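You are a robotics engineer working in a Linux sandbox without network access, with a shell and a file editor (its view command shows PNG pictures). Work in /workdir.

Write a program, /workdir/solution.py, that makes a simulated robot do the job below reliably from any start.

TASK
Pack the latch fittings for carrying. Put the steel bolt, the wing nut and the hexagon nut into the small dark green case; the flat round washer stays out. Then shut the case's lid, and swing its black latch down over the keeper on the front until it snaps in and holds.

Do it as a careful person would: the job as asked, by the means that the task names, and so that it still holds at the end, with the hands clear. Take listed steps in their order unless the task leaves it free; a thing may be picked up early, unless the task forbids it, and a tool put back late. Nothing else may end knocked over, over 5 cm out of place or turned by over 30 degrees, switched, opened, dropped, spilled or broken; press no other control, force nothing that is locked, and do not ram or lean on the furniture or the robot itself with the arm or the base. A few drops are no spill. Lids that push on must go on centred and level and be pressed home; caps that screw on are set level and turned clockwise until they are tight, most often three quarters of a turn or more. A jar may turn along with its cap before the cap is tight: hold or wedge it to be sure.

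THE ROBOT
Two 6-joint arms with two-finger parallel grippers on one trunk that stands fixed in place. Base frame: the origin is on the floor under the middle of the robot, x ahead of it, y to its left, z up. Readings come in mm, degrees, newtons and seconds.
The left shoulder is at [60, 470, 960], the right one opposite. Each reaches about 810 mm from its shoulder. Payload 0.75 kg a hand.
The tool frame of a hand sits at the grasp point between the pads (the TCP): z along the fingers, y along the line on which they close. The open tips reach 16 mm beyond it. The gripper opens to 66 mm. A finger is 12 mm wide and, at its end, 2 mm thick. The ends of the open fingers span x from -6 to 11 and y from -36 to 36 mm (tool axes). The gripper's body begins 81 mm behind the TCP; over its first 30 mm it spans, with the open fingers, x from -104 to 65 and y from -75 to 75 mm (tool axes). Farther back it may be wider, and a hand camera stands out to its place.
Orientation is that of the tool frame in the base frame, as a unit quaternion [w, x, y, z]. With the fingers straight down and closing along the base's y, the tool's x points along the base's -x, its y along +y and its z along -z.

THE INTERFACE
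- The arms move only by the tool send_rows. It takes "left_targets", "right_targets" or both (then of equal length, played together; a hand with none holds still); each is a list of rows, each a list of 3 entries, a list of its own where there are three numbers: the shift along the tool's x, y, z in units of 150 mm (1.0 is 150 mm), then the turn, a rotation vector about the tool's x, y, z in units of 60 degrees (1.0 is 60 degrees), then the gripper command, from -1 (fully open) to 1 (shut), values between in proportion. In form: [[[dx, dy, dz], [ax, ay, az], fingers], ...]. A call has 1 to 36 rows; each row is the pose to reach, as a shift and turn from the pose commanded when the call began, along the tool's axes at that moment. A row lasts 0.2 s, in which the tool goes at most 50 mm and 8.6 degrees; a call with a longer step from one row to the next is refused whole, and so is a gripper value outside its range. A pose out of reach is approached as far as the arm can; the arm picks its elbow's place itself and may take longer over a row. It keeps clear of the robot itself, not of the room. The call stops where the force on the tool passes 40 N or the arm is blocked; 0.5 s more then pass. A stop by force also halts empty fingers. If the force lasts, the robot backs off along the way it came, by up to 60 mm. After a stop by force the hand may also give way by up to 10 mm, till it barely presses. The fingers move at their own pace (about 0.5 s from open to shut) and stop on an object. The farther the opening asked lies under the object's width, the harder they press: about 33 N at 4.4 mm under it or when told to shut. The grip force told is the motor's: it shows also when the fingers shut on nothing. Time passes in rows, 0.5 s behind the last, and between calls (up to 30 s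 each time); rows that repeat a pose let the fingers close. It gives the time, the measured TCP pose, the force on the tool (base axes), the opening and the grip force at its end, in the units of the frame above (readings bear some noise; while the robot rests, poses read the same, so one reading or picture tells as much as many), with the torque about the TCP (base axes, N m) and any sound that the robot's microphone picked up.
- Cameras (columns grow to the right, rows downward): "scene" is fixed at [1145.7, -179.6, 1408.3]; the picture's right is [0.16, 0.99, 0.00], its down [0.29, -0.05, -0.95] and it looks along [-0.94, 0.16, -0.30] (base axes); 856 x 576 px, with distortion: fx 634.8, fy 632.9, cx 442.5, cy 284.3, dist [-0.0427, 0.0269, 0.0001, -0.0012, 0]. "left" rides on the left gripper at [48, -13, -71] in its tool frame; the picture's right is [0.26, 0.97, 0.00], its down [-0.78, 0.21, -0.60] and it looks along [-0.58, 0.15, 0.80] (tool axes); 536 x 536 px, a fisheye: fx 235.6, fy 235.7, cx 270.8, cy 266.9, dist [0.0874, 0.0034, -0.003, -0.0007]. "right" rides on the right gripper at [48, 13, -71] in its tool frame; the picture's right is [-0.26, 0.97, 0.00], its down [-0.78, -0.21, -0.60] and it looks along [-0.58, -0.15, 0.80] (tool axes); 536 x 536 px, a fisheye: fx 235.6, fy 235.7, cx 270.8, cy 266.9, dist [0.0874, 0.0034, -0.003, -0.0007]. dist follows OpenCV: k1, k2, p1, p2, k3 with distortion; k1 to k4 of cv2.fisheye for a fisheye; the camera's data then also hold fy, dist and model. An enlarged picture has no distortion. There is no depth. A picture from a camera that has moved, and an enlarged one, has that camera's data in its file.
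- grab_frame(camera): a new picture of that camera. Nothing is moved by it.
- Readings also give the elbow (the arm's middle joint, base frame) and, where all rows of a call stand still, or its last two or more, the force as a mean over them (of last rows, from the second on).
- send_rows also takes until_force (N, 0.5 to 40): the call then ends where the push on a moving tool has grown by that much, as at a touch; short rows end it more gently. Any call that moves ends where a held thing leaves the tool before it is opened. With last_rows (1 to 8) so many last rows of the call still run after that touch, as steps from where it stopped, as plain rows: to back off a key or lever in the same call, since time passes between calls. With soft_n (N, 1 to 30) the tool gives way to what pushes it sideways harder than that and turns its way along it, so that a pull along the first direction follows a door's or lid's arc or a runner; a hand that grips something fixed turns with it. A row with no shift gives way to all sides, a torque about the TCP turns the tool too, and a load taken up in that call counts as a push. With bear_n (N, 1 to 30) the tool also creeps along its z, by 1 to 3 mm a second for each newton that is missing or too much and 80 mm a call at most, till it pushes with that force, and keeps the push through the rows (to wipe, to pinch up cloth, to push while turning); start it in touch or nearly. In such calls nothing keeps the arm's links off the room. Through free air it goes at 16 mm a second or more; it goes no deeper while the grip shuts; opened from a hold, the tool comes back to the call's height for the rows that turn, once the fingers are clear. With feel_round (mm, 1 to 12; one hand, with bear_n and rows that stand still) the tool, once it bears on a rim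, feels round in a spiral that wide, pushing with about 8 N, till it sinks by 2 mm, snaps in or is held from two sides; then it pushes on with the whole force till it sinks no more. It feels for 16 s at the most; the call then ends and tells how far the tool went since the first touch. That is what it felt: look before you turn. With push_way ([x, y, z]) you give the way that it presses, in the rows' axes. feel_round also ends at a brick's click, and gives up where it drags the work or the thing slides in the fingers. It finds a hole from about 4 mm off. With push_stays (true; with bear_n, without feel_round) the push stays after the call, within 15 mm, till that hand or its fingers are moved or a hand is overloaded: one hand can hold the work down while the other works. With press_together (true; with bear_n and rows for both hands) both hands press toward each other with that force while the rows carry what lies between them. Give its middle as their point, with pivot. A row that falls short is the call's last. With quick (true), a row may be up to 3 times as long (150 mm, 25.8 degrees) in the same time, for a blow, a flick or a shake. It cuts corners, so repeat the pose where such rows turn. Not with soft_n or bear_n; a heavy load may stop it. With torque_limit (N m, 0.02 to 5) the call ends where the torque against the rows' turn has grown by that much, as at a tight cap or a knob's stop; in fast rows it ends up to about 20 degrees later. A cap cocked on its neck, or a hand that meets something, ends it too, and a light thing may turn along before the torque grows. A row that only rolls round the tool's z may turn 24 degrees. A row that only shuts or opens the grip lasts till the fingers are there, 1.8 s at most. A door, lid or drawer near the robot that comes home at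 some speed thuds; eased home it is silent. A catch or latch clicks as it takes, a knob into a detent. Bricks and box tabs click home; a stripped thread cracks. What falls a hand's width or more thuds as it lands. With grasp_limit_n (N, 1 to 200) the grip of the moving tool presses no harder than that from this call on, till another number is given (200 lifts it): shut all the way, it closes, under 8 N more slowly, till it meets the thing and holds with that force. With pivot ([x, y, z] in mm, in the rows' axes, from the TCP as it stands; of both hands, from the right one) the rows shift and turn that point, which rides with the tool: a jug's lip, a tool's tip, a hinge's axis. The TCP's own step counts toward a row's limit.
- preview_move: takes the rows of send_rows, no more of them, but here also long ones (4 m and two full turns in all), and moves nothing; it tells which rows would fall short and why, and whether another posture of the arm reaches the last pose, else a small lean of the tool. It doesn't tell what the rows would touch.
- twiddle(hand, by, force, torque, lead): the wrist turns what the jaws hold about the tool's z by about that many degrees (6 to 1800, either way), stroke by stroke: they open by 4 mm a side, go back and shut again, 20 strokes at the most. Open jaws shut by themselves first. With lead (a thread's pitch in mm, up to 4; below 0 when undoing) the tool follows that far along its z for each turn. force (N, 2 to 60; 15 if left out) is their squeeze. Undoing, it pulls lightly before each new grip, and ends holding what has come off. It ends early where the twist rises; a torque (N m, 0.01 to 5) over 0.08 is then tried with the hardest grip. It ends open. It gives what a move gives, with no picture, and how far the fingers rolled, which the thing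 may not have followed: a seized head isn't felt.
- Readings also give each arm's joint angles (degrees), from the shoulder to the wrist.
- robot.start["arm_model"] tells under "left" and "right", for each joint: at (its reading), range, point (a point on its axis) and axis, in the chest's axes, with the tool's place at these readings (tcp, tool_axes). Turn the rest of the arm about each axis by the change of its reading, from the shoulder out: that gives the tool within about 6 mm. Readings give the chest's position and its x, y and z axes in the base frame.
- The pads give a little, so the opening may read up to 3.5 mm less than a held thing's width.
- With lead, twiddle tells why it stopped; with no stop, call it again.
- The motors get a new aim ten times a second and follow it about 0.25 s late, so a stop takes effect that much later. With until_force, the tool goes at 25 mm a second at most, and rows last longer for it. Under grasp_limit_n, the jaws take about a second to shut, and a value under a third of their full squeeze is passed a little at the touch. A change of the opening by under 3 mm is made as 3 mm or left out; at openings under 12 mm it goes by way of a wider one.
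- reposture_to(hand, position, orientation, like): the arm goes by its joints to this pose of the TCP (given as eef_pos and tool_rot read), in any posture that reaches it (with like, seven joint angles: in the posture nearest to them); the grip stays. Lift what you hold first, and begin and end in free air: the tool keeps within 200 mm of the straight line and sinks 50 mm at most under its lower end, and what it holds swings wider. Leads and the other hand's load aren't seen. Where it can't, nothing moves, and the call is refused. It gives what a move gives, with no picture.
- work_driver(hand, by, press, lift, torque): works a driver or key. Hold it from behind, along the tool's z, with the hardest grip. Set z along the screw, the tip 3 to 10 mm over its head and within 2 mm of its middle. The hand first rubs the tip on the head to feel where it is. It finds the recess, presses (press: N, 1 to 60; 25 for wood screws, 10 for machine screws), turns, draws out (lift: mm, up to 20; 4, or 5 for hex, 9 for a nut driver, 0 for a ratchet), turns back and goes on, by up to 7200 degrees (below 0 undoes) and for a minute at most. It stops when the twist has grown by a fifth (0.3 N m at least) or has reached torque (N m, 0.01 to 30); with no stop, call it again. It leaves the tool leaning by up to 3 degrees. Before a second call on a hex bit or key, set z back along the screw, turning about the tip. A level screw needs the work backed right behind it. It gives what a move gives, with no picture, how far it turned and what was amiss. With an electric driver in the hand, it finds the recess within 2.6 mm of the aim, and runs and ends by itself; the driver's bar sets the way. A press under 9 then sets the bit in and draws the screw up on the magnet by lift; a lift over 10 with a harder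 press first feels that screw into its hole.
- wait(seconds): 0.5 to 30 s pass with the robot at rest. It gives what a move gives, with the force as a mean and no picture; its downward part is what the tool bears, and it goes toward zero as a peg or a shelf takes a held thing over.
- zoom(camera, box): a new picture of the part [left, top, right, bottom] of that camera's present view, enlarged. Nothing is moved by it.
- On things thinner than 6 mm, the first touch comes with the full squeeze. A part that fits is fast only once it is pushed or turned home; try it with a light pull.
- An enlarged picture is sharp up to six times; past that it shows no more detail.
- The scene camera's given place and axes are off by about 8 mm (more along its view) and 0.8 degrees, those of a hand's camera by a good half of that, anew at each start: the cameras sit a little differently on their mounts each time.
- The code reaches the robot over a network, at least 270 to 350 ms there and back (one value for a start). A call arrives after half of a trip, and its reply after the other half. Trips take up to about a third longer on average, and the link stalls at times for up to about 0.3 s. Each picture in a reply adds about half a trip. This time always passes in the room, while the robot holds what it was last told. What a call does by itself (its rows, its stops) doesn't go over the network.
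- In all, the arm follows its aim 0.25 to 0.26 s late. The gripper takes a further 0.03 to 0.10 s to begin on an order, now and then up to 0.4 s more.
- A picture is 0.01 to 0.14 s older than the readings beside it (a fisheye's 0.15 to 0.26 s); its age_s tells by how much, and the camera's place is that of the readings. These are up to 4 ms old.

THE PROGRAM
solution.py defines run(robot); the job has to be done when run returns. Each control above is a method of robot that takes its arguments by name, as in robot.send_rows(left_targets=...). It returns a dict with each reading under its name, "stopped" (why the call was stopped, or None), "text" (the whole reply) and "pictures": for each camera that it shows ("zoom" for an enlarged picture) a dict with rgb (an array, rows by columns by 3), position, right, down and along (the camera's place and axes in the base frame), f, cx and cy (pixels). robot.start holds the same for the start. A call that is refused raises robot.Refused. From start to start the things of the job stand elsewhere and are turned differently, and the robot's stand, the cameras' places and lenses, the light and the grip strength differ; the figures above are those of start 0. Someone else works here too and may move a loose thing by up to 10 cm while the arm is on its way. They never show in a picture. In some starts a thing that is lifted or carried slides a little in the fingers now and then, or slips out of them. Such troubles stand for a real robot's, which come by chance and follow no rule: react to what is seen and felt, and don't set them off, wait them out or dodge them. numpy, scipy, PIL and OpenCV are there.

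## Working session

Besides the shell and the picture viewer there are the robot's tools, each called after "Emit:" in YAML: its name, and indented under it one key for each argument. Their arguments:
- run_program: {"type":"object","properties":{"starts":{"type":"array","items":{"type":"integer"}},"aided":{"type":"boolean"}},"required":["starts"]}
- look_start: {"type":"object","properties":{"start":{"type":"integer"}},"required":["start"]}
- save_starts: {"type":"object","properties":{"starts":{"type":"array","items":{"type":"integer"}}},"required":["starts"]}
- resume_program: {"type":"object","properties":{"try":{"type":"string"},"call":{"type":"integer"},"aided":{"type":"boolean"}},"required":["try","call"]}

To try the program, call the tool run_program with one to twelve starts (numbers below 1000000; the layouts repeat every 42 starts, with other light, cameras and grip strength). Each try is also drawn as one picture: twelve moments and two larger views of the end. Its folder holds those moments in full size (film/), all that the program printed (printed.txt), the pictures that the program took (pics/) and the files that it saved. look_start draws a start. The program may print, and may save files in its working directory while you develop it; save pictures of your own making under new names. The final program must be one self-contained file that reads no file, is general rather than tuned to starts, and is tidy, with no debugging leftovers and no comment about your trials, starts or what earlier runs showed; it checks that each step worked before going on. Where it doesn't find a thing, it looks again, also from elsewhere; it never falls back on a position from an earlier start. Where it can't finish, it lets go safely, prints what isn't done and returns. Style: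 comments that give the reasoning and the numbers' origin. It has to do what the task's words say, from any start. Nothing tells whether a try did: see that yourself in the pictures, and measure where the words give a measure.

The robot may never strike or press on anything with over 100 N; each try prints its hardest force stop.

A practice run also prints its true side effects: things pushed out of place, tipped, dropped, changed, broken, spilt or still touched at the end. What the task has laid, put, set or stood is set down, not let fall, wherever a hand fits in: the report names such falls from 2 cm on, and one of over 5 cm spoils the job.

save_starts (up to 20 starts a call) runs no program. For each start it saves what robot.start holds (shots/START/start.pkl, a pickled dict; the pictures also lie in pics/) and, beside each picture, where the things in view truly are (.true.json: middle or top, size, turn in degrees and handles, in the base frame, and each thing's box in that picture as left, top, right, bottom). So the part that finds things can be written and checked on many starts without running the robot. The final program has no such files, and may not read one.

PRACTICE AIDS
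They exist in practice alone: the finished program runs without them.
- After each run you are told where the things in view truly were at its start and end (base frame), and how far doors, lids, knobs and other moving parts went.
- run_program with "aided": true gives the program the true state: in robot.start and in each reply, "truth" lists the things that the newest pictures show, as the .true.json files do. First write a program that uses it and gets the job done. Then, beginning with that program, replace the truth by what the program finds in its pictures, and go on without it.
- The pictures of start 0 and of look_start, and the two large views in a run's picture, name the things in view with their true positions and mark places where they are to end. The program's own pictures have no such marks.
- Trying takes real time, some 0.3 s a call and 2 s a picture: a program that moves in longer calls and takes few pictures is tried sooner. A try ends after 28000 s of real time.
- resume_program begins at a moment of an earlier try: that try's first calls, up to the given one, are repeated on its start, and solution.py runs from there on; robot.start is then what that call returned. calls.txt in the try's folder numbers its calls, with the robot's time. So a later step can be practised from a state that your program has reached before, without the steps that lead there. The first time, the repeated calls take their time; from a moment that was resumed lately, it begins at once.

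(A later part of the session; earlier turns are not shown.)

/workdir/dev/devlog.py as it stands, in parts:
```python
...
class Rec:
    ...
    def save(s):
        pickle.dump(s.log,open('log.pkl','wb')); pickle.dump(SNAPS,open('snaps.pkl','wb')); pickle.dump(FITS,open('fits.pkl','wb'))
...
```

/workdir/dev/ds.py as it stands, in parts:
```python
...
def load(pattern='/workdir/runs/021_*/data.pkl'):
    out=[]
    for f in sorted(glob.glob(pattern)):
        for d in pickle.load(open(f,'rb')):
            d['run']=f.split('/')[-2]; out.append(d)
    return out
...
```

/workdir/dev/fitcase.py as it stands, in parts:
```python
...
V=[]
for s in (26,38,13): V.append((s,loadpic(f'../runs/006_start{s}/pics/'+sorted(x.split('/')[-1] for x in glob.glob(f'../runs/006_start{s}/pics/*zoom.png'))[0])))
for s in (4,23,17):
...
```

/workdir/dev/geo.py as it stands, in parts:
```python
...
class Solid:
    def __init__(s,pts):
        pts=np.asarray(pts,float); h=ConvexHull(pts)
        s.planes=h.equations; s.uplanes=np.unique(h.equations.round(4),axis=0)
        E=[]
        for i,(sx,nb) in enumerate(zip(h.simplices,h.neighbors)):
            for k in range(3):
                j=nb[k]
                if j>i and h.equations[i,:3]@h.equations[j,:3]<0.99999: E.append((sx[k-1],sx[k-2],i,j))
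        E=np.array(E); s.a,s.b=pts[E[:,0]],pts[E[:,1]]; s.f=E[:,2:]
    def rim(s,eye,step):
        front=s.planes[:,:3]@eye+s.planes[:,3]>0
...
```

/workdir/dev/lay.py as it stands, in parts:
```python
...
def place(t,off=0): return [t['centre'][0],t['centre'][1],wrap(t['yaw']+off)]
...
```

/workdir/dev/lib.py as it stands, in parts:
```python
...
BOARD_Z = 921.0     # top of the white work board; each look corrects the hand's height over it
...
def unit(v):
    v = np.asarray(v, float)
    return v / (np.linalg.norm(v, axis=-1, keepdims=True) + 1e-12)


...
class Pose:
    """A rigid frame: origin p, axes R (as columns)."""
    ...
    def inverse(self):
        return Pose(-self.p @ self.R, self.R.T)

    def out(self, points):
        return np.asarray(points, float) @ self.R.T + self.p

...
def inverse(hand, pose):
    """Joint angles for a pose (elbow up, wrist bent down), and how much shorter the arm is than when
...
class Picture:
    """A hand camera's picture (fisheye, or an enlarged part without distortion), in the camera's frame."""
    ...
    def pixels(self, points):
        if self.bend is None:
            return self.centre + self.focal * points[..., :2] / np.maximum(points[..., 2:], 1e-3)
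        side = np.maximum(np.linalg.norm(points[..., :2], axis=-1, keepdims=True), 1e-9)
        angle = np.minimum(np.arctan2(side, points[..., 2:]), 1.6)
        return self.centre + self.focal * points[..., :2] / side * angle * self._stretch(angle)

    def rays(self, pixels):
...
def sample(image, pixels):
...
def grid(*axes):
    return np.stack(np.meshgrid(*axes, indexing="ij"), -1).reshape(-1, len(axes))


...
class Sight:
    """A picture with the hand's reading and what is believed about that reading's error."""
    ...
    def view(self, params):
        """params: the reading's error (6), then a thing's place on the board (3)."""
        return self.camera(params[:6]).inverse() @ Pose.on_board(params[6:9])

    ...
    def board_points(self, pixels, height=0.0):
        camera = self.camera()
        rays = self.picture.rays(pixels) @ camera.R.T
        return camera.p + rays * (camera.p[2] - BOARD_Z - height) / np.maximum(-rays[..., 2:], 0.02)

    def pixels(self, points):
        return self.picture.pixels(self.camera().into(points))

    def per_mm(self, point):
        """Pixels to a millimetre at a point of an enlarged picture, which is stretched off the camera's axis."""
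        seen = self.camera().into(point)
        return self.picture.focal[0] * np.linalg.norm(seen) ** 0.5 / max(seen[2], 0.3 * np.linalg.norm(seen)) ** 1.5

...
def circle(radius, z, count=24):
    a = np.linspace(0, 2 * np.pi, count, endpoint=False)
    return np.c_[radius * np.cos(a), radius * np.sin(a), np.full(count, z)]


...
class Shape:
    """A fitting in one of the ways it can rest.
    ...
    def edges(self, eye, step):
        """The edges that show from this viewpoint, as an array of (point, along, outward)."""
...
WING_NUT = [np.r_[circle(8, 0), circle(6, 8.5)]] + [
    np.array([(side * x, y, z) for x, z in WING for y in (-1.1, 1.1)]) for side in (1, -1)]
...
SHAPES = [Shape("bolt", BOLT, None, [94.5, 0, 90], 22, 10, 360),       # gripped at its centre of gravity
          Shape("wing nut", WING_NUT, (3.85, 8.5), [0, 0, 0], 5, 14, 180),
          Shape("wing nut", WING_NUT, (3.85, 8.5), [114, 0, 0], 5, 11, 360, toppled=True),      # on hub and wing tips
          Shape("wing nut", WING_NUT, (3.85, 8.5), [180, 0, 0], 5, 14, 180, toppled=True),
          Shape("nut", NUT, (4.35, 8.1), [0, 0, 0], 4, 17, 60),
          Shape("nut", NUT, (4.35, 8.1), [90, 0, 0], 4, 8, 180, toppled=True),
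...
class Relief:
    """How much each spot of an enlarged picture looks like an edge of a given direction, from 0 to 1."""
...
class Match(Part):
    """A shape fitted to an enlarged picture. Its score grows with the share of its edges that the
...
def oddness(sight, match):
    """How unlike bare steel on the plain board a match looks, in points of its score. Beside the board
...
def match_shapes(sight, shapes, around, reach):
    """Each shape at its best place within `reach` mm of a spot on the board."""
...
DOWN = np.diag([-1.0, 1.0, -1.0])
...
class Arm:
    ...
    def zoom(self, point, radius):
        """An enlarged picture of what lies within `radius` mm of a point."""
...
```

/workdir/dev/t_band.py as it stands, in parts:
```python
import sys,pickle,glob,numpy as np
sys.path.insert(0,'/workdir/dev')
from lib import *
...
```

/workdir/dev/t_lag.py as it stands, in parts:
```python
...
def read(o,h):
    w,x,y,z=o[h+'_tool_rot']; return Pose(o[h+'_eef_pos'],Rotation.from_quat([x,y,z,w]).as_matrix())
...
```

```bash
cd /workdir && head -82 runs/037_start1030/calls.txt | awk '{printf "%s:%s ", $1, substr($4,1,1)}'; echo; ls runs/037_start1030/pics/*.png | xargs -n1 basename | tr '\n' ' '; cat src/b_x_parts.py
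```

```text
1:s 2:g 3:s 4:g 5:z 6:z 7:z 8:z 9:z 10:z 11:z 12:s 13:g 14:s 15:s 16:g 17:z 18:z 19:s 20:g 21:s 22:g 23:s 24:s 25:g 26:s 27:s 28:s 29:s 30:s 31:s 32:s 33:g 34:s 35:s 36:z 37:s 38:s 39:s 40:s 41:s 42:s 43:s 44:s 45:s 46:s 47:s 48:g 49:s 50:s 51:s 52:s 53:s 54:s 55:g 56:s 57:s 58:s 59:s 60:s 61:g 62:s 63:s 64:z 65:s 66:s 67:s 68:s 69:s 70:s 71:s 72:s 73:s 74:g 75:z 76:z 77:s 78:s 79:g 80:z 81:z 82:z 
000_left.png 000_right.png 000_scene.png 002_right.png 005_right.png 006_zoom.png 007_zoom.png 008_zoom.png 010_zoom.png 011_zoom.png 012_zoom.png 014_zoom.png 017_right.png 021_left.png 022_zoom.png 023_zoom.png 026_left.png 028_left.png 032_right.png 043_right.png 048_zoom.png 064_left.png 073_left.png 080_left.png 084_zoom.png 096_right.png 097_zoom.png 098_zoom.png 102_left.png 103_zoom.png 104_zoom.png 105_zoom.png 106_zoom.png 108_zoom.png 111_right.png 112_zoom.png 114_zoom.png 115_zoom.png 116_zoom.png 119_right.png 120_zoom.png 121_zoom.png 122_zoom.png 123_zoom.png 127_left.png 128_zoom.png 129_zoom.png 130_zoom.png 134_right.png 139_left.png 143_left.png 144_zoom.png 145_zoom.png 146_zoom.png 147_zoom.png 148_zoom.png 152_right.png 153_zoom.png 154_zoom.png 156_right.png 160_left.png 161_zoom.png 162_zoom.png 163_zoom.png 164_zoom.png 165_zoom.png 166_zoom.png 169_left.png 170_zoom.png 171_zoom.png 172_zoom.png 173_zoom.png 174_zoom.png 175_zoom.png 176_zoom.png 180_right.png 181_zoom.png 182_zoom.png 183_zoom.png 185_right.png 186_zoom.png 187_zoom.png 188_zoom.png 189_zoom.png 191_zoom.png 196_zoom.png 205_left.png 220_right.png 221_zoom.png 224_left.png 225_zoom.png 226_zoom.png 227_zoom.png 228_zoom.png 229_zoom.png 233_right.png 234_zoom.png 235_zoom.png 236_zoom.png 237_zoom.png 239_right.png 249_right.png 

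# ---------------------------------------------------------------------------
# The fittings: their shapes, and finding them in pictures
# ---------------------------------------------------------------------------

def circle(radius, z, count=24):
    a = np.linspace(0, 2 * np.pi, count, endpoint=False)
    return np.c_[radius * np.cos(a), radius * np.sin(a), np.full(count, z)]


def hexagon(across_flats, z):
    return circle(across_flats / np.sqrt(3), z, 6)


class Shape:
    """A fitting in one of the ways it can rest.

    It is built round the z axis from convex pieces and a bore (radius, length), then turned by `lean`
    and set on z = 0, with the point `grip_at` up its axis over the origin. There it is gripped along
    y, where it is `width` wide. It looks the same every `period` degrees of yaw.
    """

    def __init__(self, name, pieces, bore, lean, grip_at, width, period, toppled=False):
        R = Rotation.from_euler("xyz", lean, degrees=True).as_matrix()
        drop = min((piece @ R.T)[:, 2].min() for piece in pieces)
        self.name, self.bore, self.width, self.period, self.toppled = name, bore, width, period, toppled
        self.frame = Pose(-np.r_[grip_at * R[:2, 2], drop], R)
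        self.solids = [Solid(self.frame.out(piece)) for piece in pieces]
        self.points = np.concatenate([np.r_[solid.points, solid.rim(1000 * UP, 6)[0]] for solid in self.solids])
        self.middle = self.frame.out(grip_at * UP)
        self.sides = tuple(np.c_[self.points.min(0), self.points.max(0)].ravel())

    def edges(self, eye, step):
        """The edges that show from this viewpoint, as an array of (point, along, outward)."""
        found = [np.stack(solid.rim(eye, step, creases=True), 1) for solid in self.solids]
        if self.bore:
            radius, length = self.bore
            outward = circle(1, 0, int(2 * np.pi * radius / step))
            mouth = length * (self.frame.into(eye)[2] > length / 2)
            found.append(np.stack([self.frame.out(radius * outward + mouth * UP),
                                   np.cross(UP, outward) @ self.frame.R.T, outward @ self.frame.R.T], 1))
        found = np.concatenate(found)
        return found[first_entry(self.solids, eye, found[:, 0] + 0.3 * unit(eye - found[:, 0])) > 1]


# Sizes from enlarged pictures: an M10 bolt and nut, a wing nut 38 mm across and a washer 24 mm across.
BOLT = [np.r_[hexagon(17, 0), hexagon(17, 6.4)], np.r_[circle(4.7, 6.4), circle(4.7, 57.3)]]
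NUT = [np.r_[hexagon(17, 0.4), hexagon(17, 7.7)]]
WING = np.r_[[(5.4, 9.1), (7.2, 1.5)], circle(3.7, 0, 16)[:, :2] + 15.3]
WING_NUT = [np.r_[circle(8, 0), circle(6, 8.5)]] + [
    np.array([(side * x, y, z) for x, z in WING for y in (-1.1, 1.1)]) for side in (1, -1)]
WASHER = [np.r_[circle(12.1, 0), circle(12.1, 2.5)]]
SHAPES = [Shape("bolt", BOLT, None, [94.5, 0, 90], 22, 10, 360),       # gripped at its centre of gravity
          Shape("wing nut", WING_NUT, (3.85, 8.5), [0, 0, 0], 5, 14, 180),
          Shape("wing nut", WING_NUT, (3.85, 8.5), [114, 0, 0], 5, 11, 360, toppled=True),      # on hub and wing tips
          Shape("wing nut", WING_NUT, (3.85, 8.5), [180, 0, 0], 5, 14, 180, toppled=True),
          Shape("nut", NUT, (4.35, 8.1), [0, 0, 0], 4, 17, 60),
          Shape("nut", NUT, (4.35, 8.1), [90, 0, 0], 4, 8, 180, toppled=True),
          Shape("washer", WASHER, (6.4, 2.5), [0, 0, 0], 1, 24, 1)]


class Relief:
    """How much each spot of an enlarged picture looks like an edge of a given direction, from 0 to 1."""

    def __init__(self, picture, per_mm, blur):
        tone = blurred(np.log(picture.rgb.mean(2) + 10), blur * per_mm)
        # In units of the slope that a step of 10 % in brightness has after this blur.
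        self.slope = np.dstack(np.gradient(tone)[::-1]) * (2.5 * blur * per_mm / 0.1)

    @staticmethod
    def rate(slope, normal):
        across = np.abs(np.sum(slope * normal, -1))
        along = np.abs(slope[..., 0] * normal[..., 1] - slope[..., 1] * normal[..., 0])
        return np.clip((across - 1.5 * along) / (0.5 + across), 0, 1)


class Part:
    """A fitting that rests at a place (x, y, yaw) on the board."""

    def __init__(self, shape, place):
        self.shape, self.name, self.place = shape, shape.name, np.array(place, float)
        self.frame = Pose.on_board(place)
        self.block = (self.frame, shape.sides + np.tile([4, -4], 3))      # as an obstacle; a brush does it no harm

    def distance(self, points):
        """How far points lie beside the part's rectangle, seen from above."""
        return block_distance((points[..., :2] - self.place[:2]) @ self.frame.R[:2, :2], self.shape.sides[:4])


class Match(Part):
    """A shape fitted to an enlarged picture. Its score grows with the share of its edges that the
    picture bears out and with their length: the right shape gets 3.5 to 7, wrong ones under 3."""
    SURE = 3.2

    def __init__(self, sight, relief, per_mm, shape, start):
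        def edges_of(params):
            view = sight.view(params)
            edges = shape.edges(view.inverse().p, 1.0)
            return edges[sight.past_fingers(view.out(edges[:, 0]))]

        def strength(at, normal):
            return np.sqrt(4 * np.abs(np.sum(sample(relief.slope, at) * normal, -1)))

        prior, covariance = np.r_[sight.error, start], np.diag(np.r_[np.zeros(6), 50, 50, 30] ** 2.0)
        covariance[:6, :6] = sight.covariance
        self.fit = Fit(sight.picture, sight.view, edges_of, strength, prior, covariance, prior,
                       per_mm * np.array([1.2, 0.9, 0.7, 0.6]), worth=8)
        super().__init__(shape, self.fit.params[6:])
        self.doubt = np.sqrt(np.trace(self.fit.covariance[6:8, 6:8]))      # of its place, in mm
        self.score, edges, view = 0.0, edges_of(self.fit.params), sight.view(self.fit.params)
        if self.fit.found and len(edges):
            at, normal = drawn(sight.picture, view, edges)
            rates = relief.rate(sample(relief.slope, at), normal) * sight.picture.shows(at)
            # Chance alone gives a rate of 0.1. The plain outlines of toppled parts match by chance more often.
            self.score = float((rates.mean() - 0.1) * np.sqrt(len(rates))) - 0.8 * shape.toppled
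            if shape.name == "bolt":        # any rod has two straight edges; the thread tells the bolt
                self.score += 0.5 if self.ripple(sight.picture, view) > 2.5 else -3
            else:                           # a straight edge, such as the board's, bears out one direction only
                crosswise = np.abs(normal @ np.linalg.eigh((normal * rates[:, None]).T @ normal)[1][:, 1]) < 0.8
                self.score -= 12 * max(0.0, 0.22 - rates[crosswise].sum() / max(crosswise.sum(), 1))

    def ripple(self, picture, view):
        """How far the thread's pitch of 1.5 mm stands out in the spectrum of the brightness along the
        shank: fourfold or more on the bolt, hardly at all on plain or speckled things."""
        eye, ring = self.shape.frame.into(view.inverse().p), circle(4.7, 0, 16)
        facing = ring[np.argsort(-ring[:, :2] @ eye[:2])[:5]]
        lines = facing[:, None] + np.arange(12, 51, 0.25)[:, None] * UP
        tone = sample(np.log(picture.rgb.mean(2) + 10), picture.pixels(view.out(self.shape.frame.out(lines))))
        tone = (tone - tone.mean(1, keepdims=True)) * np.hanning(tone.shape[1])
        power, off = (np.abs(np.fft.rfft(tone, 512)) ** 2).mean(0), np.abs(np.fft.rfftfreq(512, 0.25) - 1 / 1.5)
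        return np.sqrt(power[off < 0.1].max() / (power[(off > 0.15) & (off < 0.37)].mean() + 1e-9))


def oddness(sight, match):
    """How unlike bare steel on the plain board a match looks, in points of its score. Beside the board
    lie tools whose edges fit by chance, and the case's corners can look like a nut."""
    picture, view, per_mm = sight.picture, sight.view(match.fit.params), sight.per_mm(match.frame.p)
    outside = np.ones(picture.rgb.shape[:2], np.uint8)
    for solid in match.shape.solids:
        cv2.fillConvexPoly(outside, cv2.convexHull(picture.pixels(view.out(solid.points)).astype(np.int32)), 0)
    away, green = cv2.distanceTransform(outside, cv2.DIST_L2, 5) / per_mm, sight.greenness()
    own, round_it = away == 0, (away > 2.5) & (away < 16) & (cv2.dilate(green, np.ones((int(3 * per_mm) + 1,) * 2)) < 0.3)
    if own.sum() < 10 or round_it.sum() < 10 or green[own].mean() > 0.25:
        return np.inf
    colour = np.log(blurred(picture.rgb, 0.5 * per_mm) + 10)
    tone = colour.mean(2)
    tint = colour - tone[..., None]
    tint -= np.median(tint[round_it], 0)
    busy = np.linalg.norm(Relief(picture, per_mm, 0.4).slope[round_it], axis=1) > 0.6
    # Real fittings stay within these bounds: the share of other colours and of edges round them, and
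    # how much more coloured and darker than the board they are.
    measures = [(np.abs(tint[round_it]).max(1) > 0.05).mean(), busy.mean(),
                np.abs(np.median(tint[own], 0)).max(), np.median(tone[round_it]) - np.median(tone[own])]
    return float(np.maximum(measures - np.array([0.01, 0.12, 0.04, 0.5]), 0) @ [5, 8, 20, 5])


def likely_places(sight, shape, slope, scale, around, reach):
    """The places within `reach` mm of a spot where a shape's edges lie best on the slopes, which are
    those of the picture shrunk by `scale` to 2 pixels a millimetre."""
    span, margin = int(2 * reach), int(2 * reach) + 150
    maps = [np.pad(cv2.dilate(Relief.rate(slope, normal).astype(np.float32), np.ones((2, 2))), margin)
            for normal in circle(1, 0, 24)[:12, :2]]        # one map for each of 12 edge directions
    yaws, scores = np.arange(0, shape.period, 4 if shape.name == "bolt" else 7.5), []
    for yaw in yaws:
        view = sight.camera().inverse() @ Pose.on_board([*around, yaw])
        at, normal = drawn(sight.picture, view, shape.edges(view.inverse().p, 1.5))
        corners = np.round((at + 0.5) * scale).astype(int) + margin - span
        corners = np.clip(corners, 0, np.array(maps[0].shape[::-1]) - 2 * span - 1)
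        kinds = np.round(np.degrees(np.arctan2(normal[:, 1], normal[:, 0])) / 15).astype(int) % 12
        scores.append(sum(maps[k][y:y + 2 * span + 1, x:x + 2 * span + 1] for (x, y), k in zip(corners, kinds)) / len(at))
    scores, middle = np.array(scores), sight.pixels([*around, BOARD_Z + shape.middle[2]])
    peaks = np.argwhere(scores == maximum_filter(scores, 3, mode="wrap"))
    return [[*sight.board_points(middle + (np.array([x, y]) - span) / scale, shape.middle[2])[:2], yaws[i]]
            for i, y, x in peaks[np.argsort(-scores[tuple(peaks.T)])[:5]]]


def match_shapes(sight, shapes, around, reach):
    """Each shape at its best place within `reach` mm of a spot on the board."""
    per_mm = sight.per_mm([*around, BOARD_Z])
    coarse, fine = (Relief(sight.picture, per_mm, blur) for blur in (0.55, 0.3))       # coarse smooths a thread away
    slope = cv2.resize(coarse.slope, None, fx=2 / per_mm, fy=2 / per_mm, interpolation=cv2.INTER_AREA)
    matches = []
    for shape in shapes:
        relief, farther = (coarse, 18) if shape.name == "bolt" else (fine, 0)       # a bolt may be noticed by its tip
        matches.append(max((Match(sight, relief, per_mm, shape, start)
                            for start in likely_places(sight, shape, slope, 2 / per_mm, around, reach + farther)),
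                           key=lambda match: match.score))
    return matches


def recognise(sight, around, reach, expected=None, on_board=True):
    """The fittings that an enlarged picture surely shows near a spot. A shape that is expected there
    needs less proof."""
    matches, found = match_shapes(sight, SHAPES, around, reach), []
    for match in matches:
        match.score += 0.8 * (match.shape is expected)
        match.score -= oddness(sight, match) if on_board and match.score > Match.SURE else 0
    for match in sorted(matches, key=lambda match: -match.score):
        taken = any(other.name == match.name or other.distance(match.place) < 4 for other in found)
        if match.score > Match.SURE and not taken:
            found.append(match)
    return found


class BoardMap:
    """A wide picture redrawn as a map of the board's plane, with what is white board and what is hidden."""
    CELL, CORNER, SIZE = 1.5, np.array([150.0, -500.0]), (450, 610)     # covers all that the arms can reach

    def __init__(self, sight, case, lid):
        points = np.c_[self.CORNER + self.CELL * grid(*map(np.arange, self.SIZE)), np.full(np.prod(self.SIZE), BOARD_Z)]
        points = points.reshape(*self.SIZE, 3)
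        pixels = sight.pixels(points)
        colour = sample(sight.picture.rgb, pixels) / sight.board_colour()
        self.tone = np.log(colour.mean(2) + 0.05)

        few, eye = points[1::3, 1::3], sight.camera()
        solids = case_solids(lid) + latch_solids(lid, LATCH_OPEN)
        clear = first_entry(solids, case.into(eye.p), case.into(few.reshape(-1, 3))) > 1
        clear &= sight.past_fingers(eye.into(few.reshape(-1, 3)))
        clear = cv2.resize(clear.reshape(few.shape[:2]).astype(np.uint8), self.SIZE[::-1], interpolation=cv2.INTER_NEAREST)
        self.clear = (cv2.erode(clear, np.ones((7, 7))) > 0) & sight.picture.shows(pixels)
        self.clear &= blurred(cv2.dilate(sample(sight.greenness(), pixels), np.ones((7, 7))), 1.0) < 0.3
        # Shadows darken the board to about half and leave it grey; the bench round it is wood.
        tint = blurred(np.log(colour + 0.05) - self.tone[..., None], 1.0)
        self.white = self.clear & (np.abs(tint).max(2) < 0.07) & (self.tone > np.log(0.4))

    def cells(self, points):
        return ((np.asarray(points)[..., :2] - self.CORNER) / self.CELL)[..., ::-1]

    def marks(self):
        """Places where something small lies on plain white board, the clearest first. A small thing
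        has slopes of brightness in every direction; the edge of a shadow or of the board has one."""
        dx, dy = (slope * self.clear for slope in np.gradient(blurred(self.tone, 0.7)))
        xx, yy, xy = (blurred(product, 4.0) for product in (dx * dx, dy * dy, dx * dy))
        weakest = np.sqrt(np.maximum((xx + yy) / 2 - np.hypot((xx - yy) / 2, xy), 0))
        busy, found = np.hypot(dx, dy), []
        for peak in np.argwhere((weakest == cv2.dilate(weakest, np.ones((21, 21)))) & (weakest > 0.012)):
            spot = self.CORNER + self.CELL * peak
            rings = spot + np.concatenate([circle(radius, 0, 60)[:, :2] for radius in (24, 32, 40, 48)])
            clear, white, around = (sample(layer.astype(np.float32), self.cells(rings))
                                    for layer in (self.clear, self.white, busy))
            if clear.mean() > 0.3 and white.sum() > 0.6 * clear.sum():
                clearness = weakest[tuple(peak)] / (0.005 + np.percentile(around[clear > 0.5], 85))
                found.append((clearness * white.sum() / clear.sum(), spot))
        return [spot for clearness, spot in sorted(found, key=lambda entry: -entry[0]) if clearness > 0.45]
```

View /workdir/runs/037_start1030/film.png

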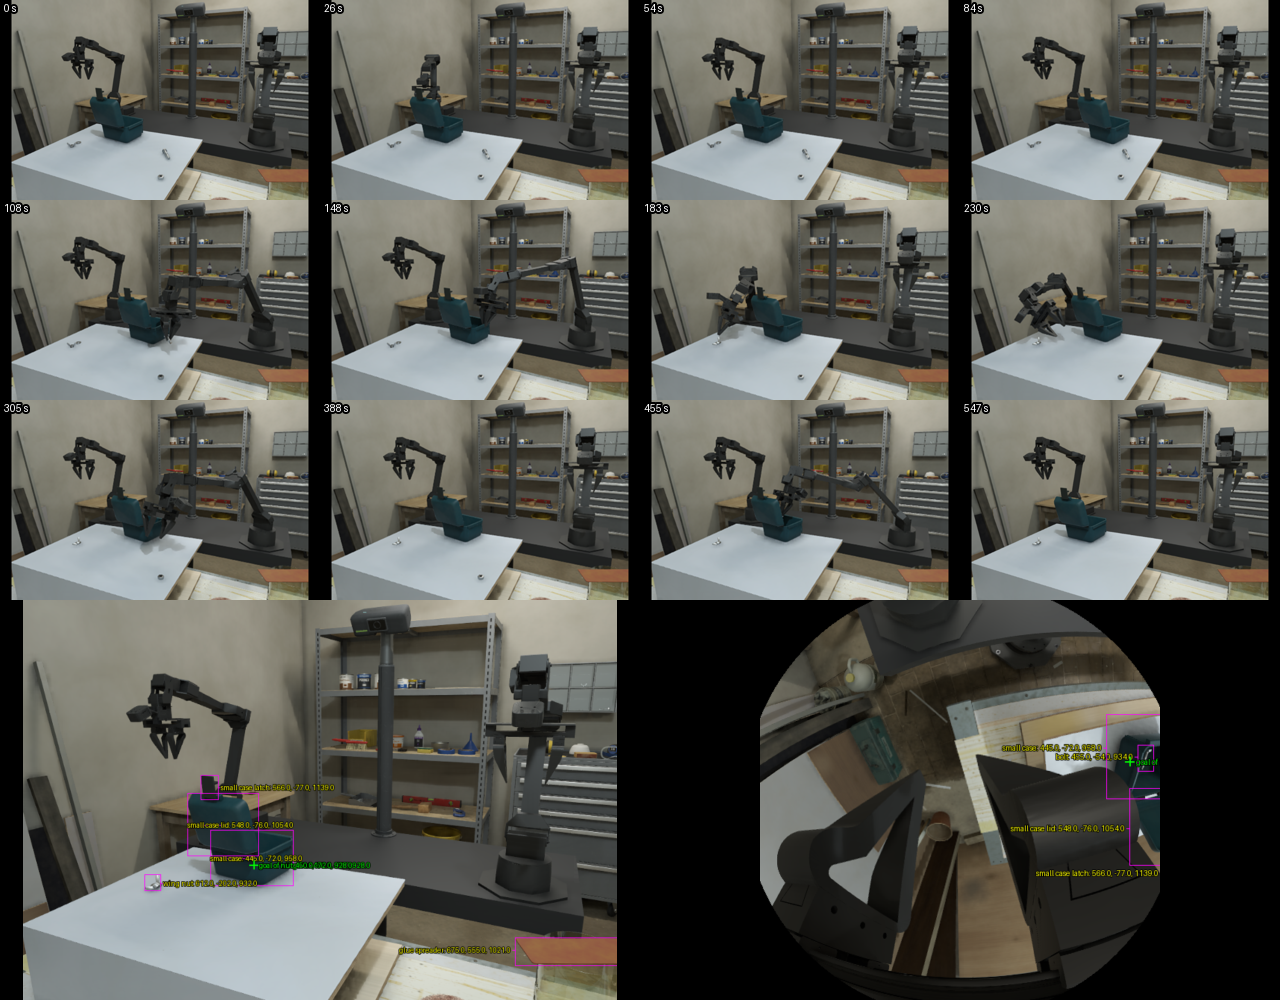

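```bash
cd /workdir && python -c "
from PIL import Image,ImageDraw
import glob
fs=['084_zoom','096_right','097_zoom','098_zoom','111_right','112_zoom','114_zoom','119_right','120_zoom','121_zoom','152_right','153_zoom']
W=Image.new('RGB',(1600,1200))
for i,f in enumerate(fs):
    m=Image.open(f'runs/037_start1030/pics/{f}.png').convert('RGB').resize((400,400)); ImageDraw.Draw(m).text((5,5),f,fill='red'); W.paste(m,(400*(i%4),400*(i//4)))
W.save('pics/m.png')"
```

```text
(no output)
```

View /workdir/pics/m.png

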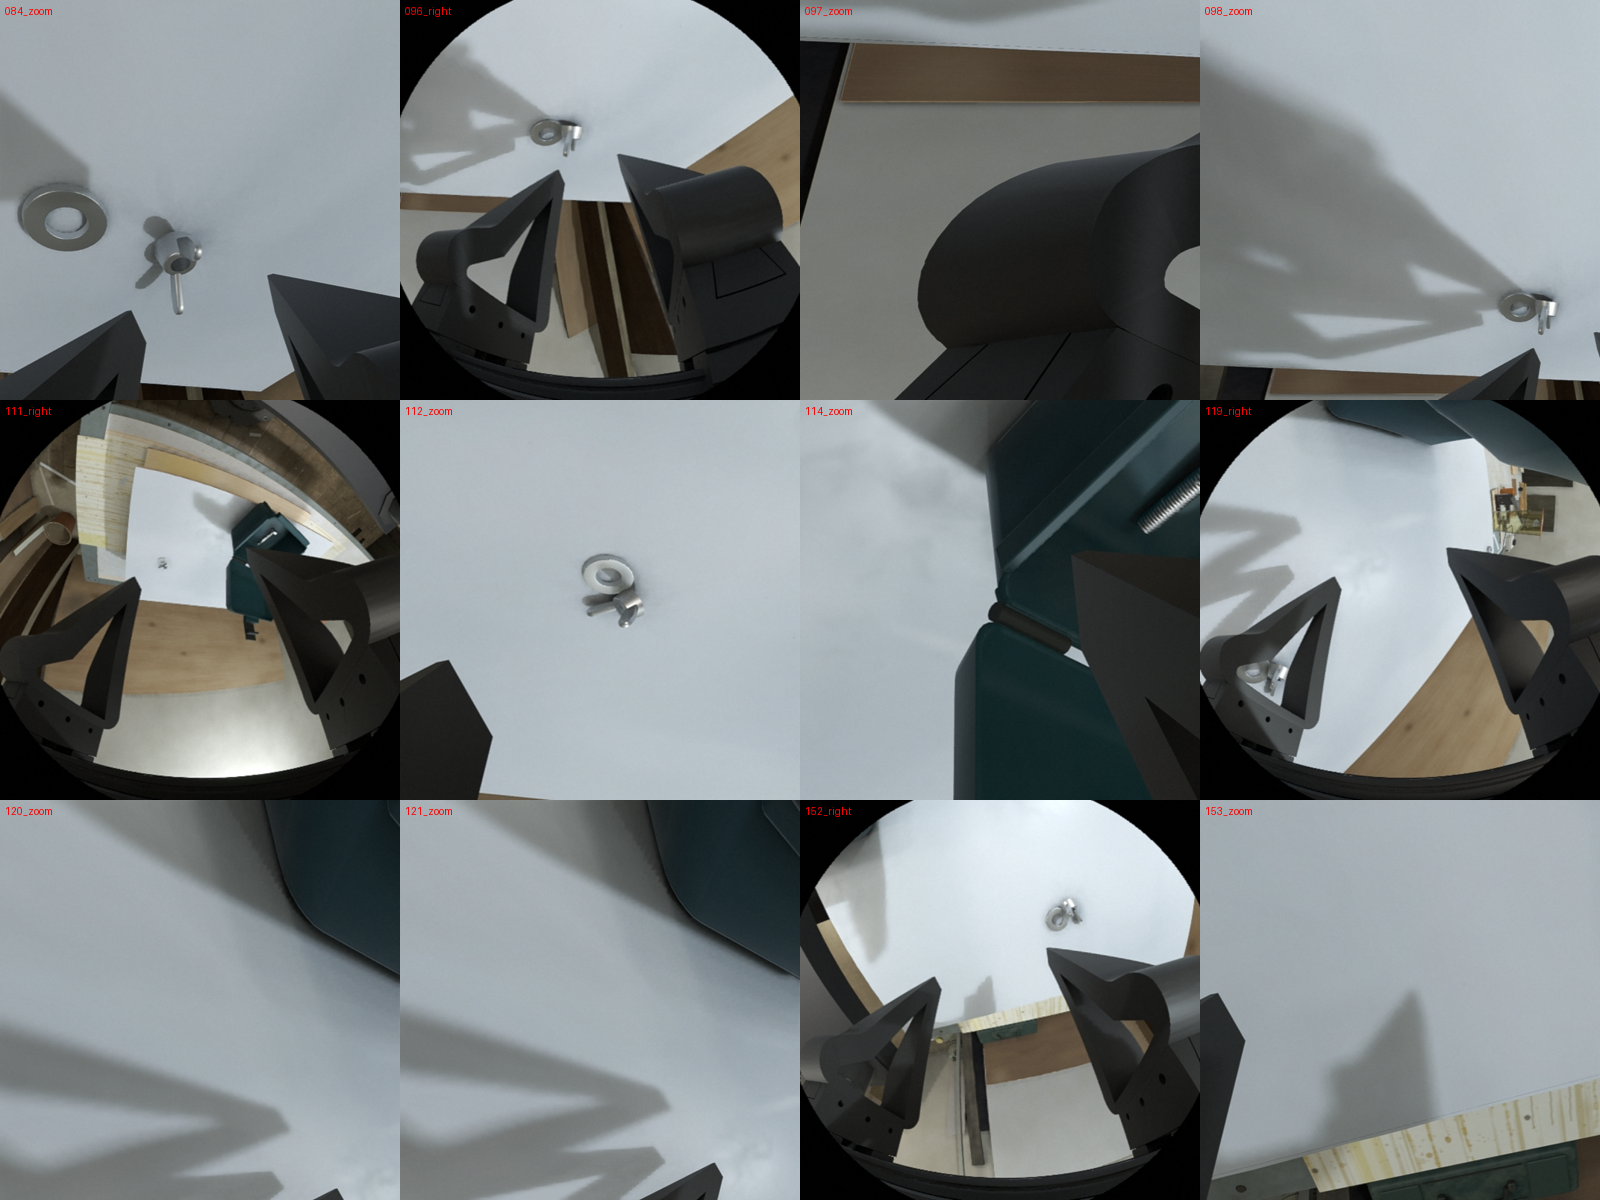

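```bash
cd /workdir && cat src/*.py > dev/lib.py && cat > dev/t_wn.py <<'EOF'
import sys,json,numpy as np
sys.path.insert(0,'/workdir/dev')
from lib import *
from PIL import Image
np.set_printoptions(precision=1,suppress=True,linewidth=200)
D='/workdir/runs/037_start1030/pics/'
def pic(f):
    d=json.load(open(D+f+'.json')); d['rgb']=np.array(Image.open(D+f+'.png').convert('RGB')); return Picture(d)
reading0=Pose([299.9,-469.6,1157.4],DOWN); 
M=Pose([48,13,-71],Rotation.from_matrix(np.array([[-0.26,0.97,0],[-0.78,-0.21,-0.60],[-0.58,-0.15,0.80]]).T).as_matrix())
cov=np.diag(np.r_[8,8,8,2,2,2]**2.)
def virtual(wide,px,half=70):
    # a distortion-free enlargement made from the wide picture
    z=wide.rays(np.array(px,float)); x=unit(np.cross([0,1,0],z)); R=np.c_[x,np.cross(z,x),z]
    f=wide.focal[0]*256/half; uv=grid(np.arange(512),np.arange(512))[:,::-1]-255.5
    rgb=sample(wide.rgb,wide.pixels(np.c_[uv/f,np.ones(len(uv))]@R.T).reshape(512,512,2))
    A=wide.told.R@R
    return Picture(dict(rgb=rgb,f=f,cx=255.5,cy=255.5,position=wide.told.p,right=A[:,0],down=A[:,1],along=A[:,2]))
tiles=[]
for f,px,virt in (('112_zoom',(0.535,0.51),0),('098_zoom',(0.865,0.78),0),('096_right',(0.43,0.34),1),('152_right',(0.68,0.275),1),('111_right',(.405,.41),1)):
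    p=pic(f); px=np.array(px)*p.size
    if f.endswith('zoom'):
        wide=pic({'112_zoom':'111_right','098_zoom':'096_right'}[f]); reading=wide.told@M.inverse(); mount=reading.inverse()@p.told
    else:
        reading=p.told@M.inverse(); p=virtual(p,px); px=np.array([255.,255]); mount=reading.inverse()@p.told
    s=Sight(p,reading,mount,40,np.zeros(6),cov); spot=s.board_points(px,5)[:2]
    ms=match_shapes(s,SHAPES,spot,28)
    print(f,spot,round(s.per_mm([*spot,BOARD_Z]),1))
    for m in ms:
        if m.score>1.5: print('   ',m.name,m.shape.toppled,SHAPES.index(m.shape),round(m.score,1),'odd',round(oddness(s,m),1),m.place)
    im=p.rgb.astype(np.uint8).copy()
    for m,c in ((ms[2],(255,0,0)),(ms[6],(0,255,0))):
        v=s.view(m.fit.params)
        for q in p.pixels(v.out(m.shape.edges(v.inverse().p,1)[:,0])): cv2.circle(im,tuple((q+.5).astype(int)),1,c,-1)
    r=int(35*s.per_mm([*spot,BOARD_Z])); tiles.append(Image.fromarray(im).crop((px[0]-r,px[1]-r,px[0]+r,px[1]+r)).resize((400,400)))
W=Image.new('RGB',(1600,400))
for i,t in enumerate(tiles[:4]): W.paste(t,(400*i,0))
W.save('/workdir/pics/m.png')
EOF
python dev/t_wn.py
```

```text
112_zoom [ 624.2 -180.5] 2.7
    washer False 6 4.8 odd 0.4 [ 603.  -190.6   -0.4]
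098_zoom [ 605.1 -199.8] 2.1
    nut True 5 1.8 odd 0.9 [ 600.7 -201.3  133.9]
    washer False 6 2.6 odd 0.7 [ 590.9 -209.9   -1.5]
096_right [ 605.5 -199.7] 6.7
    nut False 4 2.3 odd 0.9 [ 590.4 -205.7    9.9]
    washer False 6 3.0 odd 0.6 [ 590.4 -208.     1.3]
152_right [ 609.2 -188.4] 4.4
    washer False 6 4.0 odd 0.1 [ 593.6 -197.5   -0.7]
111_right [ 617.  -186.3] 1.7
```

View /workdir/pics/m.png

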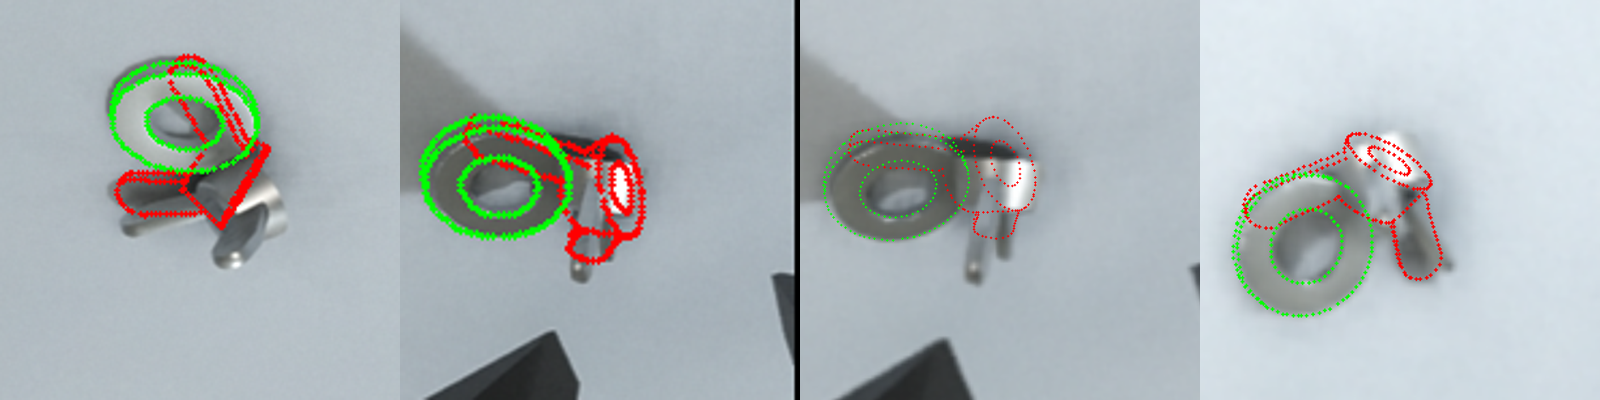

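```bash
cd /workdir && python - <<'EOF'
import re
p='src/b_x_parts.py'; s=open(p).read()
s=s.replace('''          Shape("wing nut", WING_NUT, (3.85, 8.5), [180, 0, 0], 5, 14, 180, toppled=True),
''','''          Shape("wing nut", WING_NUT, (3.85, 8.5), [0, 52, 0], 5, 14, 360, toppled=True),       # on hub and one wing
          Shape("wing nut", WING_NUT, (3.85, 8.5), [180, 0, 0], 5, 14, 180, toppled=True),
''')
open(p,'w').write(s)
EOF
cat src/*.py > dev/lib.py; sed -i 's/(ms\[2\],(255,0,0)),(ms\[6\]/(ms[3],(255,0,0)),(ms[7]/; s/m.score>1.5/m.score>1.0/' dev/t_wn.py; python dev/t_wn.py
```

```text
112_zoom [ 624.2 -180.5] 2.7
    wing nut False 1 1.2 odd 1.0 [ 615.8 -192.8  171.9]
    wing nut True 2 1.1 odd 0.2 [ 607.2 -185.7   -0.5]
    washer False 7 4.8 odd 0.4 [ 603.  -190.6   -0.4]
098_zoom [ 605.1 -199.8] 2.1
    nut False 5 1.3 odd 1.0 [ 588.7 -204.8   -0.1]
    nut True 6 1.8 odd 0.9 [ 600.7 -201.3  133.9]
    washer False 7 2.6 odd 0.7 [ 590.9 -209.9   -1.5]
096_right [ 605.5 -199.7] 6.7
    wing nut False 1 1.1 odd 0.8 [ 605.5 -204.1  112.9]
    wing nut True 3 1.3 odd 0.6 [ 596.6 -196.4  295.6]
    nut False 5 2.3 odd 0.9 [ 590.4 -205.7    9.9]
    nut True 6 1.4 odd 0.5 [ 599.7 -198.7  102.6]
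    washer False 7 3.0 odd 0.6 [ 590.4 -208.     1.3]
152_right [ 609.2 -188.4] 4.4
    washer False 7 4.0 odd 0.1 [ 593.6 -197.5   -0.7]
111_right [ 617.  -186.3] 1.7
```

View /workdir/pics/m.png

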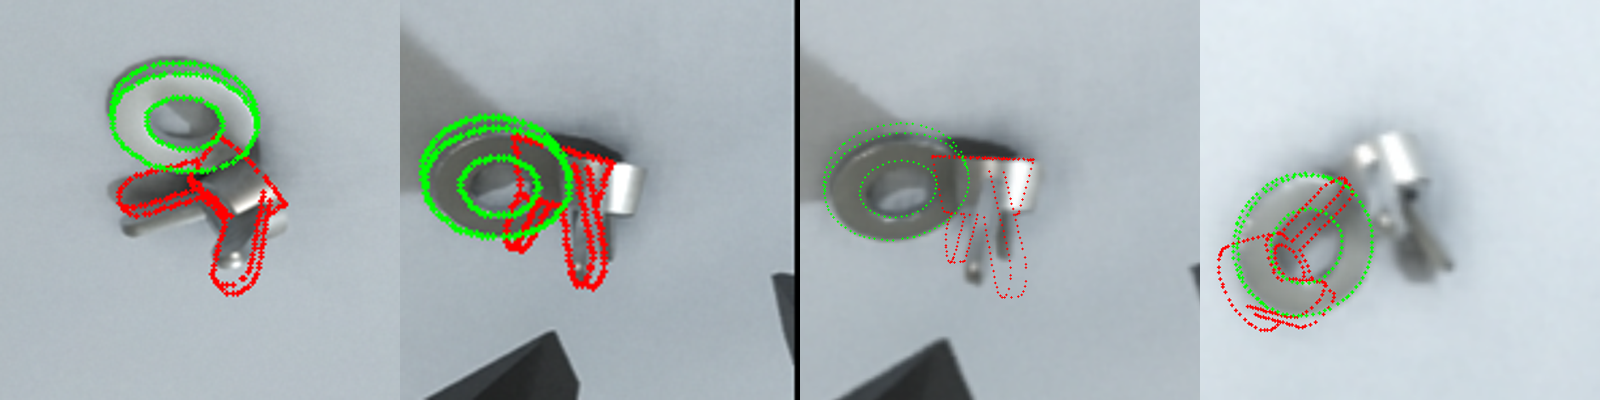

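```bash
cd /workdir && cat > solution.py <<'EOF'
def run(robot):
    o=robot.zoom(camera='right',box=[180,135,270,225])
    for t in o['truth']:
        if t['name'] in ('wing nut','washer'): print(t)
    print(robot.start['right_eef_pos'],robot.start['right_tool_rot'])
EOF
```

```text
(no output)
```

Emit:
resume_program:
  try: "037_start1030"
  call: 73
  aided: true

```text
start 1030: the program ran to its end; ended at 186 s after 1 calls; force stops 0; side effects: bit case was pushed out of place; picture: runs/053_start1030/film.png
truly, at the start (base frame, mm): bolt middle [541.0, 174.0, 930.0], turned 42.0 degrees; small case middle [456.0, -83.0, 958.0], turned -94.0 degrees; wing nut middle [639.0, -202.0, 931.0], turned 122.0 degrees; nut middle [675.0, 222.0, 925.0], turned -177.0 degrees; small case lid middle [559.0, -91.0, 1054.0], turned to 105.0 degrees (shut 0.0, open 105.0); small case latch middle [577.0, -92.0, 1139.0], turned to 80.0 degrees (shut 0.0, open 80.0); glue spreader middle [675.0, 555.0, 1021.0], turned -65.0 degrees
truly, at the end (base frame, mm): small case middle [408.0, -10.0, 958.0], turned -100.0 degrees; wing nut middle [612.0, -202.0, 932.0], turned 150.0 degrees; nut middle [675.0, 222.0, 925.0], turned -177.0 degrees; small case lid middle [509.0, -28.0, 1054.0], turned to 105.0 degrees (shut 0.0, open 105.0); small case latch middle [527.0, -31.0, 1139.0], turned to 80.0 degrees (shut 0.0, open 80.0); washer middle [600.0, -210.0, 922.0], turned -90.0 degrees; laminated sleeve middle [583.0, -23.0, 835.0], turned -86.0 degrees; glue spreader middle [675.0, 555.0, 1021.0], turned -65.0 degrees
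truly, parts that move: small case lid turns from 0 (shut) to 105 (open) degrees: 105 at the start, 105 to 105 on the way, 105 at the end; small case latch turns from 0 (shut) to 80 (open) degrees: 80 at the start, 80 to 80 on the way, 80 at the end; grinder pad turns from 0 (shut) to 360 (open) degrees: 0 at the start, 0 to 0 on the way, 0 at the end
{'name': 'wing nut', 'centre': [612.0, -202.0, 932.0], 'size': [38.0, 12.0, 19.0], 'yaw': 150.0, 'tilt': 50, 'foot_top_z': [911.0, 953.0]}
{'name': 'washer', 'centre': [600.0, -210.0, 922.0], 'size': [24.0, 24.0, 3.0], 'yaw': -90.0, 'tilt': 0, 'foot_top_z': [921.0, 924.0]}
[601.3, -189.7, 978.9] [0.303, 0.263, 0.916, 0.004]
```

```bash
cd /workdir && ls runs/053_start1030/pics; cat > dev/t_wn2.py <<'EOF'
exec(open('/workdir/dev/t_wn.py').read().split('tiles=[]')[0])
import glob
wide=pic('096_right'); reading=wide.told@M.inverse()
D='/workdir/runs/053_start1030/pics/'; p=pic(glob.glob(D+'*zoom.png')[0].split('/')[-1][:-4]); mount=reading.inverse()@p.told
s=Sight(p,reading,mount,40,np.zeros(6),cov); spot=np.array([603.,-200]); pm=s.per_mm([*spot,BOARD_Z])
fine=Relief(p,pm,0.3); tiles=[]
for lean in ([0,52,0],[50,0,0],[25,45,0],[-25,45,0]):
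    sh=Shape("wing nut", WING_NUT, (3.85, 8.5), lean, 5, 14, 360)
    best=max((Match(s,fine,pm,sh,[x,y,yaw]) for x in (602,606,610) for y in (-203,-199) for yaw in (135,150,165,315,330,345)),key=lambda m:m.score)
    print(lean,round(best.score,1),best.place,best.fit.params[:6])
    im=p.rgb.astype(np.uint8).copy(); v=s.view(best.fit.params)
    for q in p.pixels(v.out(sh.edges(v.inverse().p,1)[:,0])): cv2.circle(im,tuple((q+.5).astype(int)),1,(255,0,0),-1)
    tiles.append(Image.fromarray(im).resize((400,400)))
W=Image.new('RGB',(1600,400))
for i,t in enumerate(tiles[:4]): W.paste(t,(400*i,0))
W.save('/workdir/pics/m.png')
for m in match_shapes(s,SHAPES,spot,28): print(m.name,SHAPES.index(m.shape),round(m.score,1),round(oddness(s,m),1),m.place)
EOF
python dev/t_wn2.py
```

```text
097_zoom.json
097_zoom.png
[0, 52, 0] -0.8 [ 600.5 -198.3  313.4] [ 0.  -0.  -1.3 -0.4  0.3  0. ]
[50, 0, 0] -0.5 [ 601.9 -198.3  313.6] [ 0.  -0.   0.2  0.9  0.4  0. ]
[25, 45, 0] -0.3 [ 606.5 -200.3  315.8] [-0.   0.   2.5  0.1  0.8 -0. ]
[-25, 45, 0] -0.5 [ 602.1 -198.7  165.5] [-0.  -0.   0.1  0.5 -0.  -0. ]
bolt 0 -1.2 1.0 [ 605.  -200.1  309.2]
wing nut 1 1.6 0.7 [ 598.8 -196.   115.2]
wing nut 2 0.2 1.4 [ 597.9 -205.1  296.9]
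wing nut 3 1.0 0.3 [ 594.2 -195.9  282.6]
wing nut 4 -0.8 0.8 [ 598.7 -204.3   36.5]
nut 5 2.1 1.2 [ 588.2 -202.9   11.5]
nut 6 1.5 0.8 [ 600.9 -198.5  129.4]
washer 7 5.5 1.6 [ 596.  -212.5   -1.3]
```

View /workdir/pics/m.png

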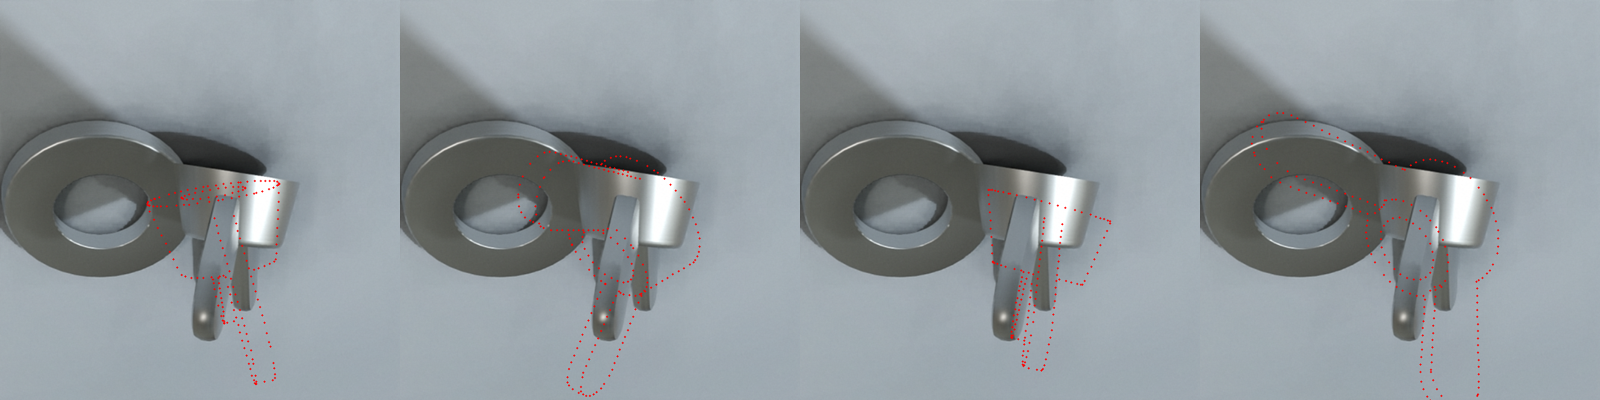

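```bash
cd /workdir && python - <<'EOF'
s=open('dev/t_wn2.py').read()
s=s.replace("fine=Relief(p,pm,0.3); tiles=[]","""
for k in range(3):
    w=match_shapes(s,[SHAPES[-1]],spot,28)[0]; print('washer',w.score,w.place,w.fit.params[:6]); s.error=w.fit.params[:6]
s.covariance=np.diag(np.r_[2,2,2,.7,.7,.7]**2); spot=w.place[:2]+[12,8]; pm=s.per_mm([*spot,BOARD_Z])
fine=Relief(p,pm,0.3); tiles=[]""").replace("for x in (602,606,610) for y in (-203,-199)","for x in spot[0]+np.r_[-4,0,4] for y in spot[1]+np.r_[-3,0,3]").replace("[50,0,0],[25,45,0],[-25,45,0]","[0,46,0],[8,50,0],[-8,50,0]")
open('dev/t_wn2.py','w').write(s)
EOF
python dev/t_wn2.py
```

```text
washer 5.49584984833834 [ 596.  -212.5   -1.3] [-0.1  0.1  5.  -0.9 -0.8  0. ]
washer 5.4970046799810275 [ 596.1 -212.6   -1.9] [-0.1  0.1  4.5 -1.2 -1.1  0. ]
washer 5.440762751463111 [ 596.2 -212.6   -2.1] [-0.1  0.1  4.4 -1.3 -1.3  0. ]
[0, 52, 0] -0.1 [ 602.7 -203.6  150.1] [-0.1  0.1  3.8 -1.3 -1.3  0. ]
[0, 46, 0] -0.5 [ 609.7 -208.5  347.1] [-0.1  0.1  4.7 -1.3 -1.3  0. ]
[8, 50, 0] -0.2 [ 604.3 -201.6  327.6] [-0.1  0.1  4.5 -1.4 -1.2  0. ]
[-8, 50, 0] -0.3 [ 603.7 -201.5  150.2] [-0.1  0.1  4.5 -1.2 -1.3  0. ]
bolt 0 -1.1 0.9 [ 605.5 -201.   309.5]
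wing nut 1 1.7 0.8 [ 603.2 -199.8  118.7]
wing nut 2 0.9 0.5 [ 604.9 -199.2  343.7]
wing nut 3 1.0 0.4 [ 597.  -198.   284.1]
wing nut 4 -0.7 0.8 [ 600.  -209.    37.6]
nut 5 1.0 2.1 [ 595.6 -210.3   10.3]
nut 6 1.7 0.9 [ 605.9 -202.9  129.9]
washer 7 5.6 1.6 [ 596.1 -212.6    0.2]
```

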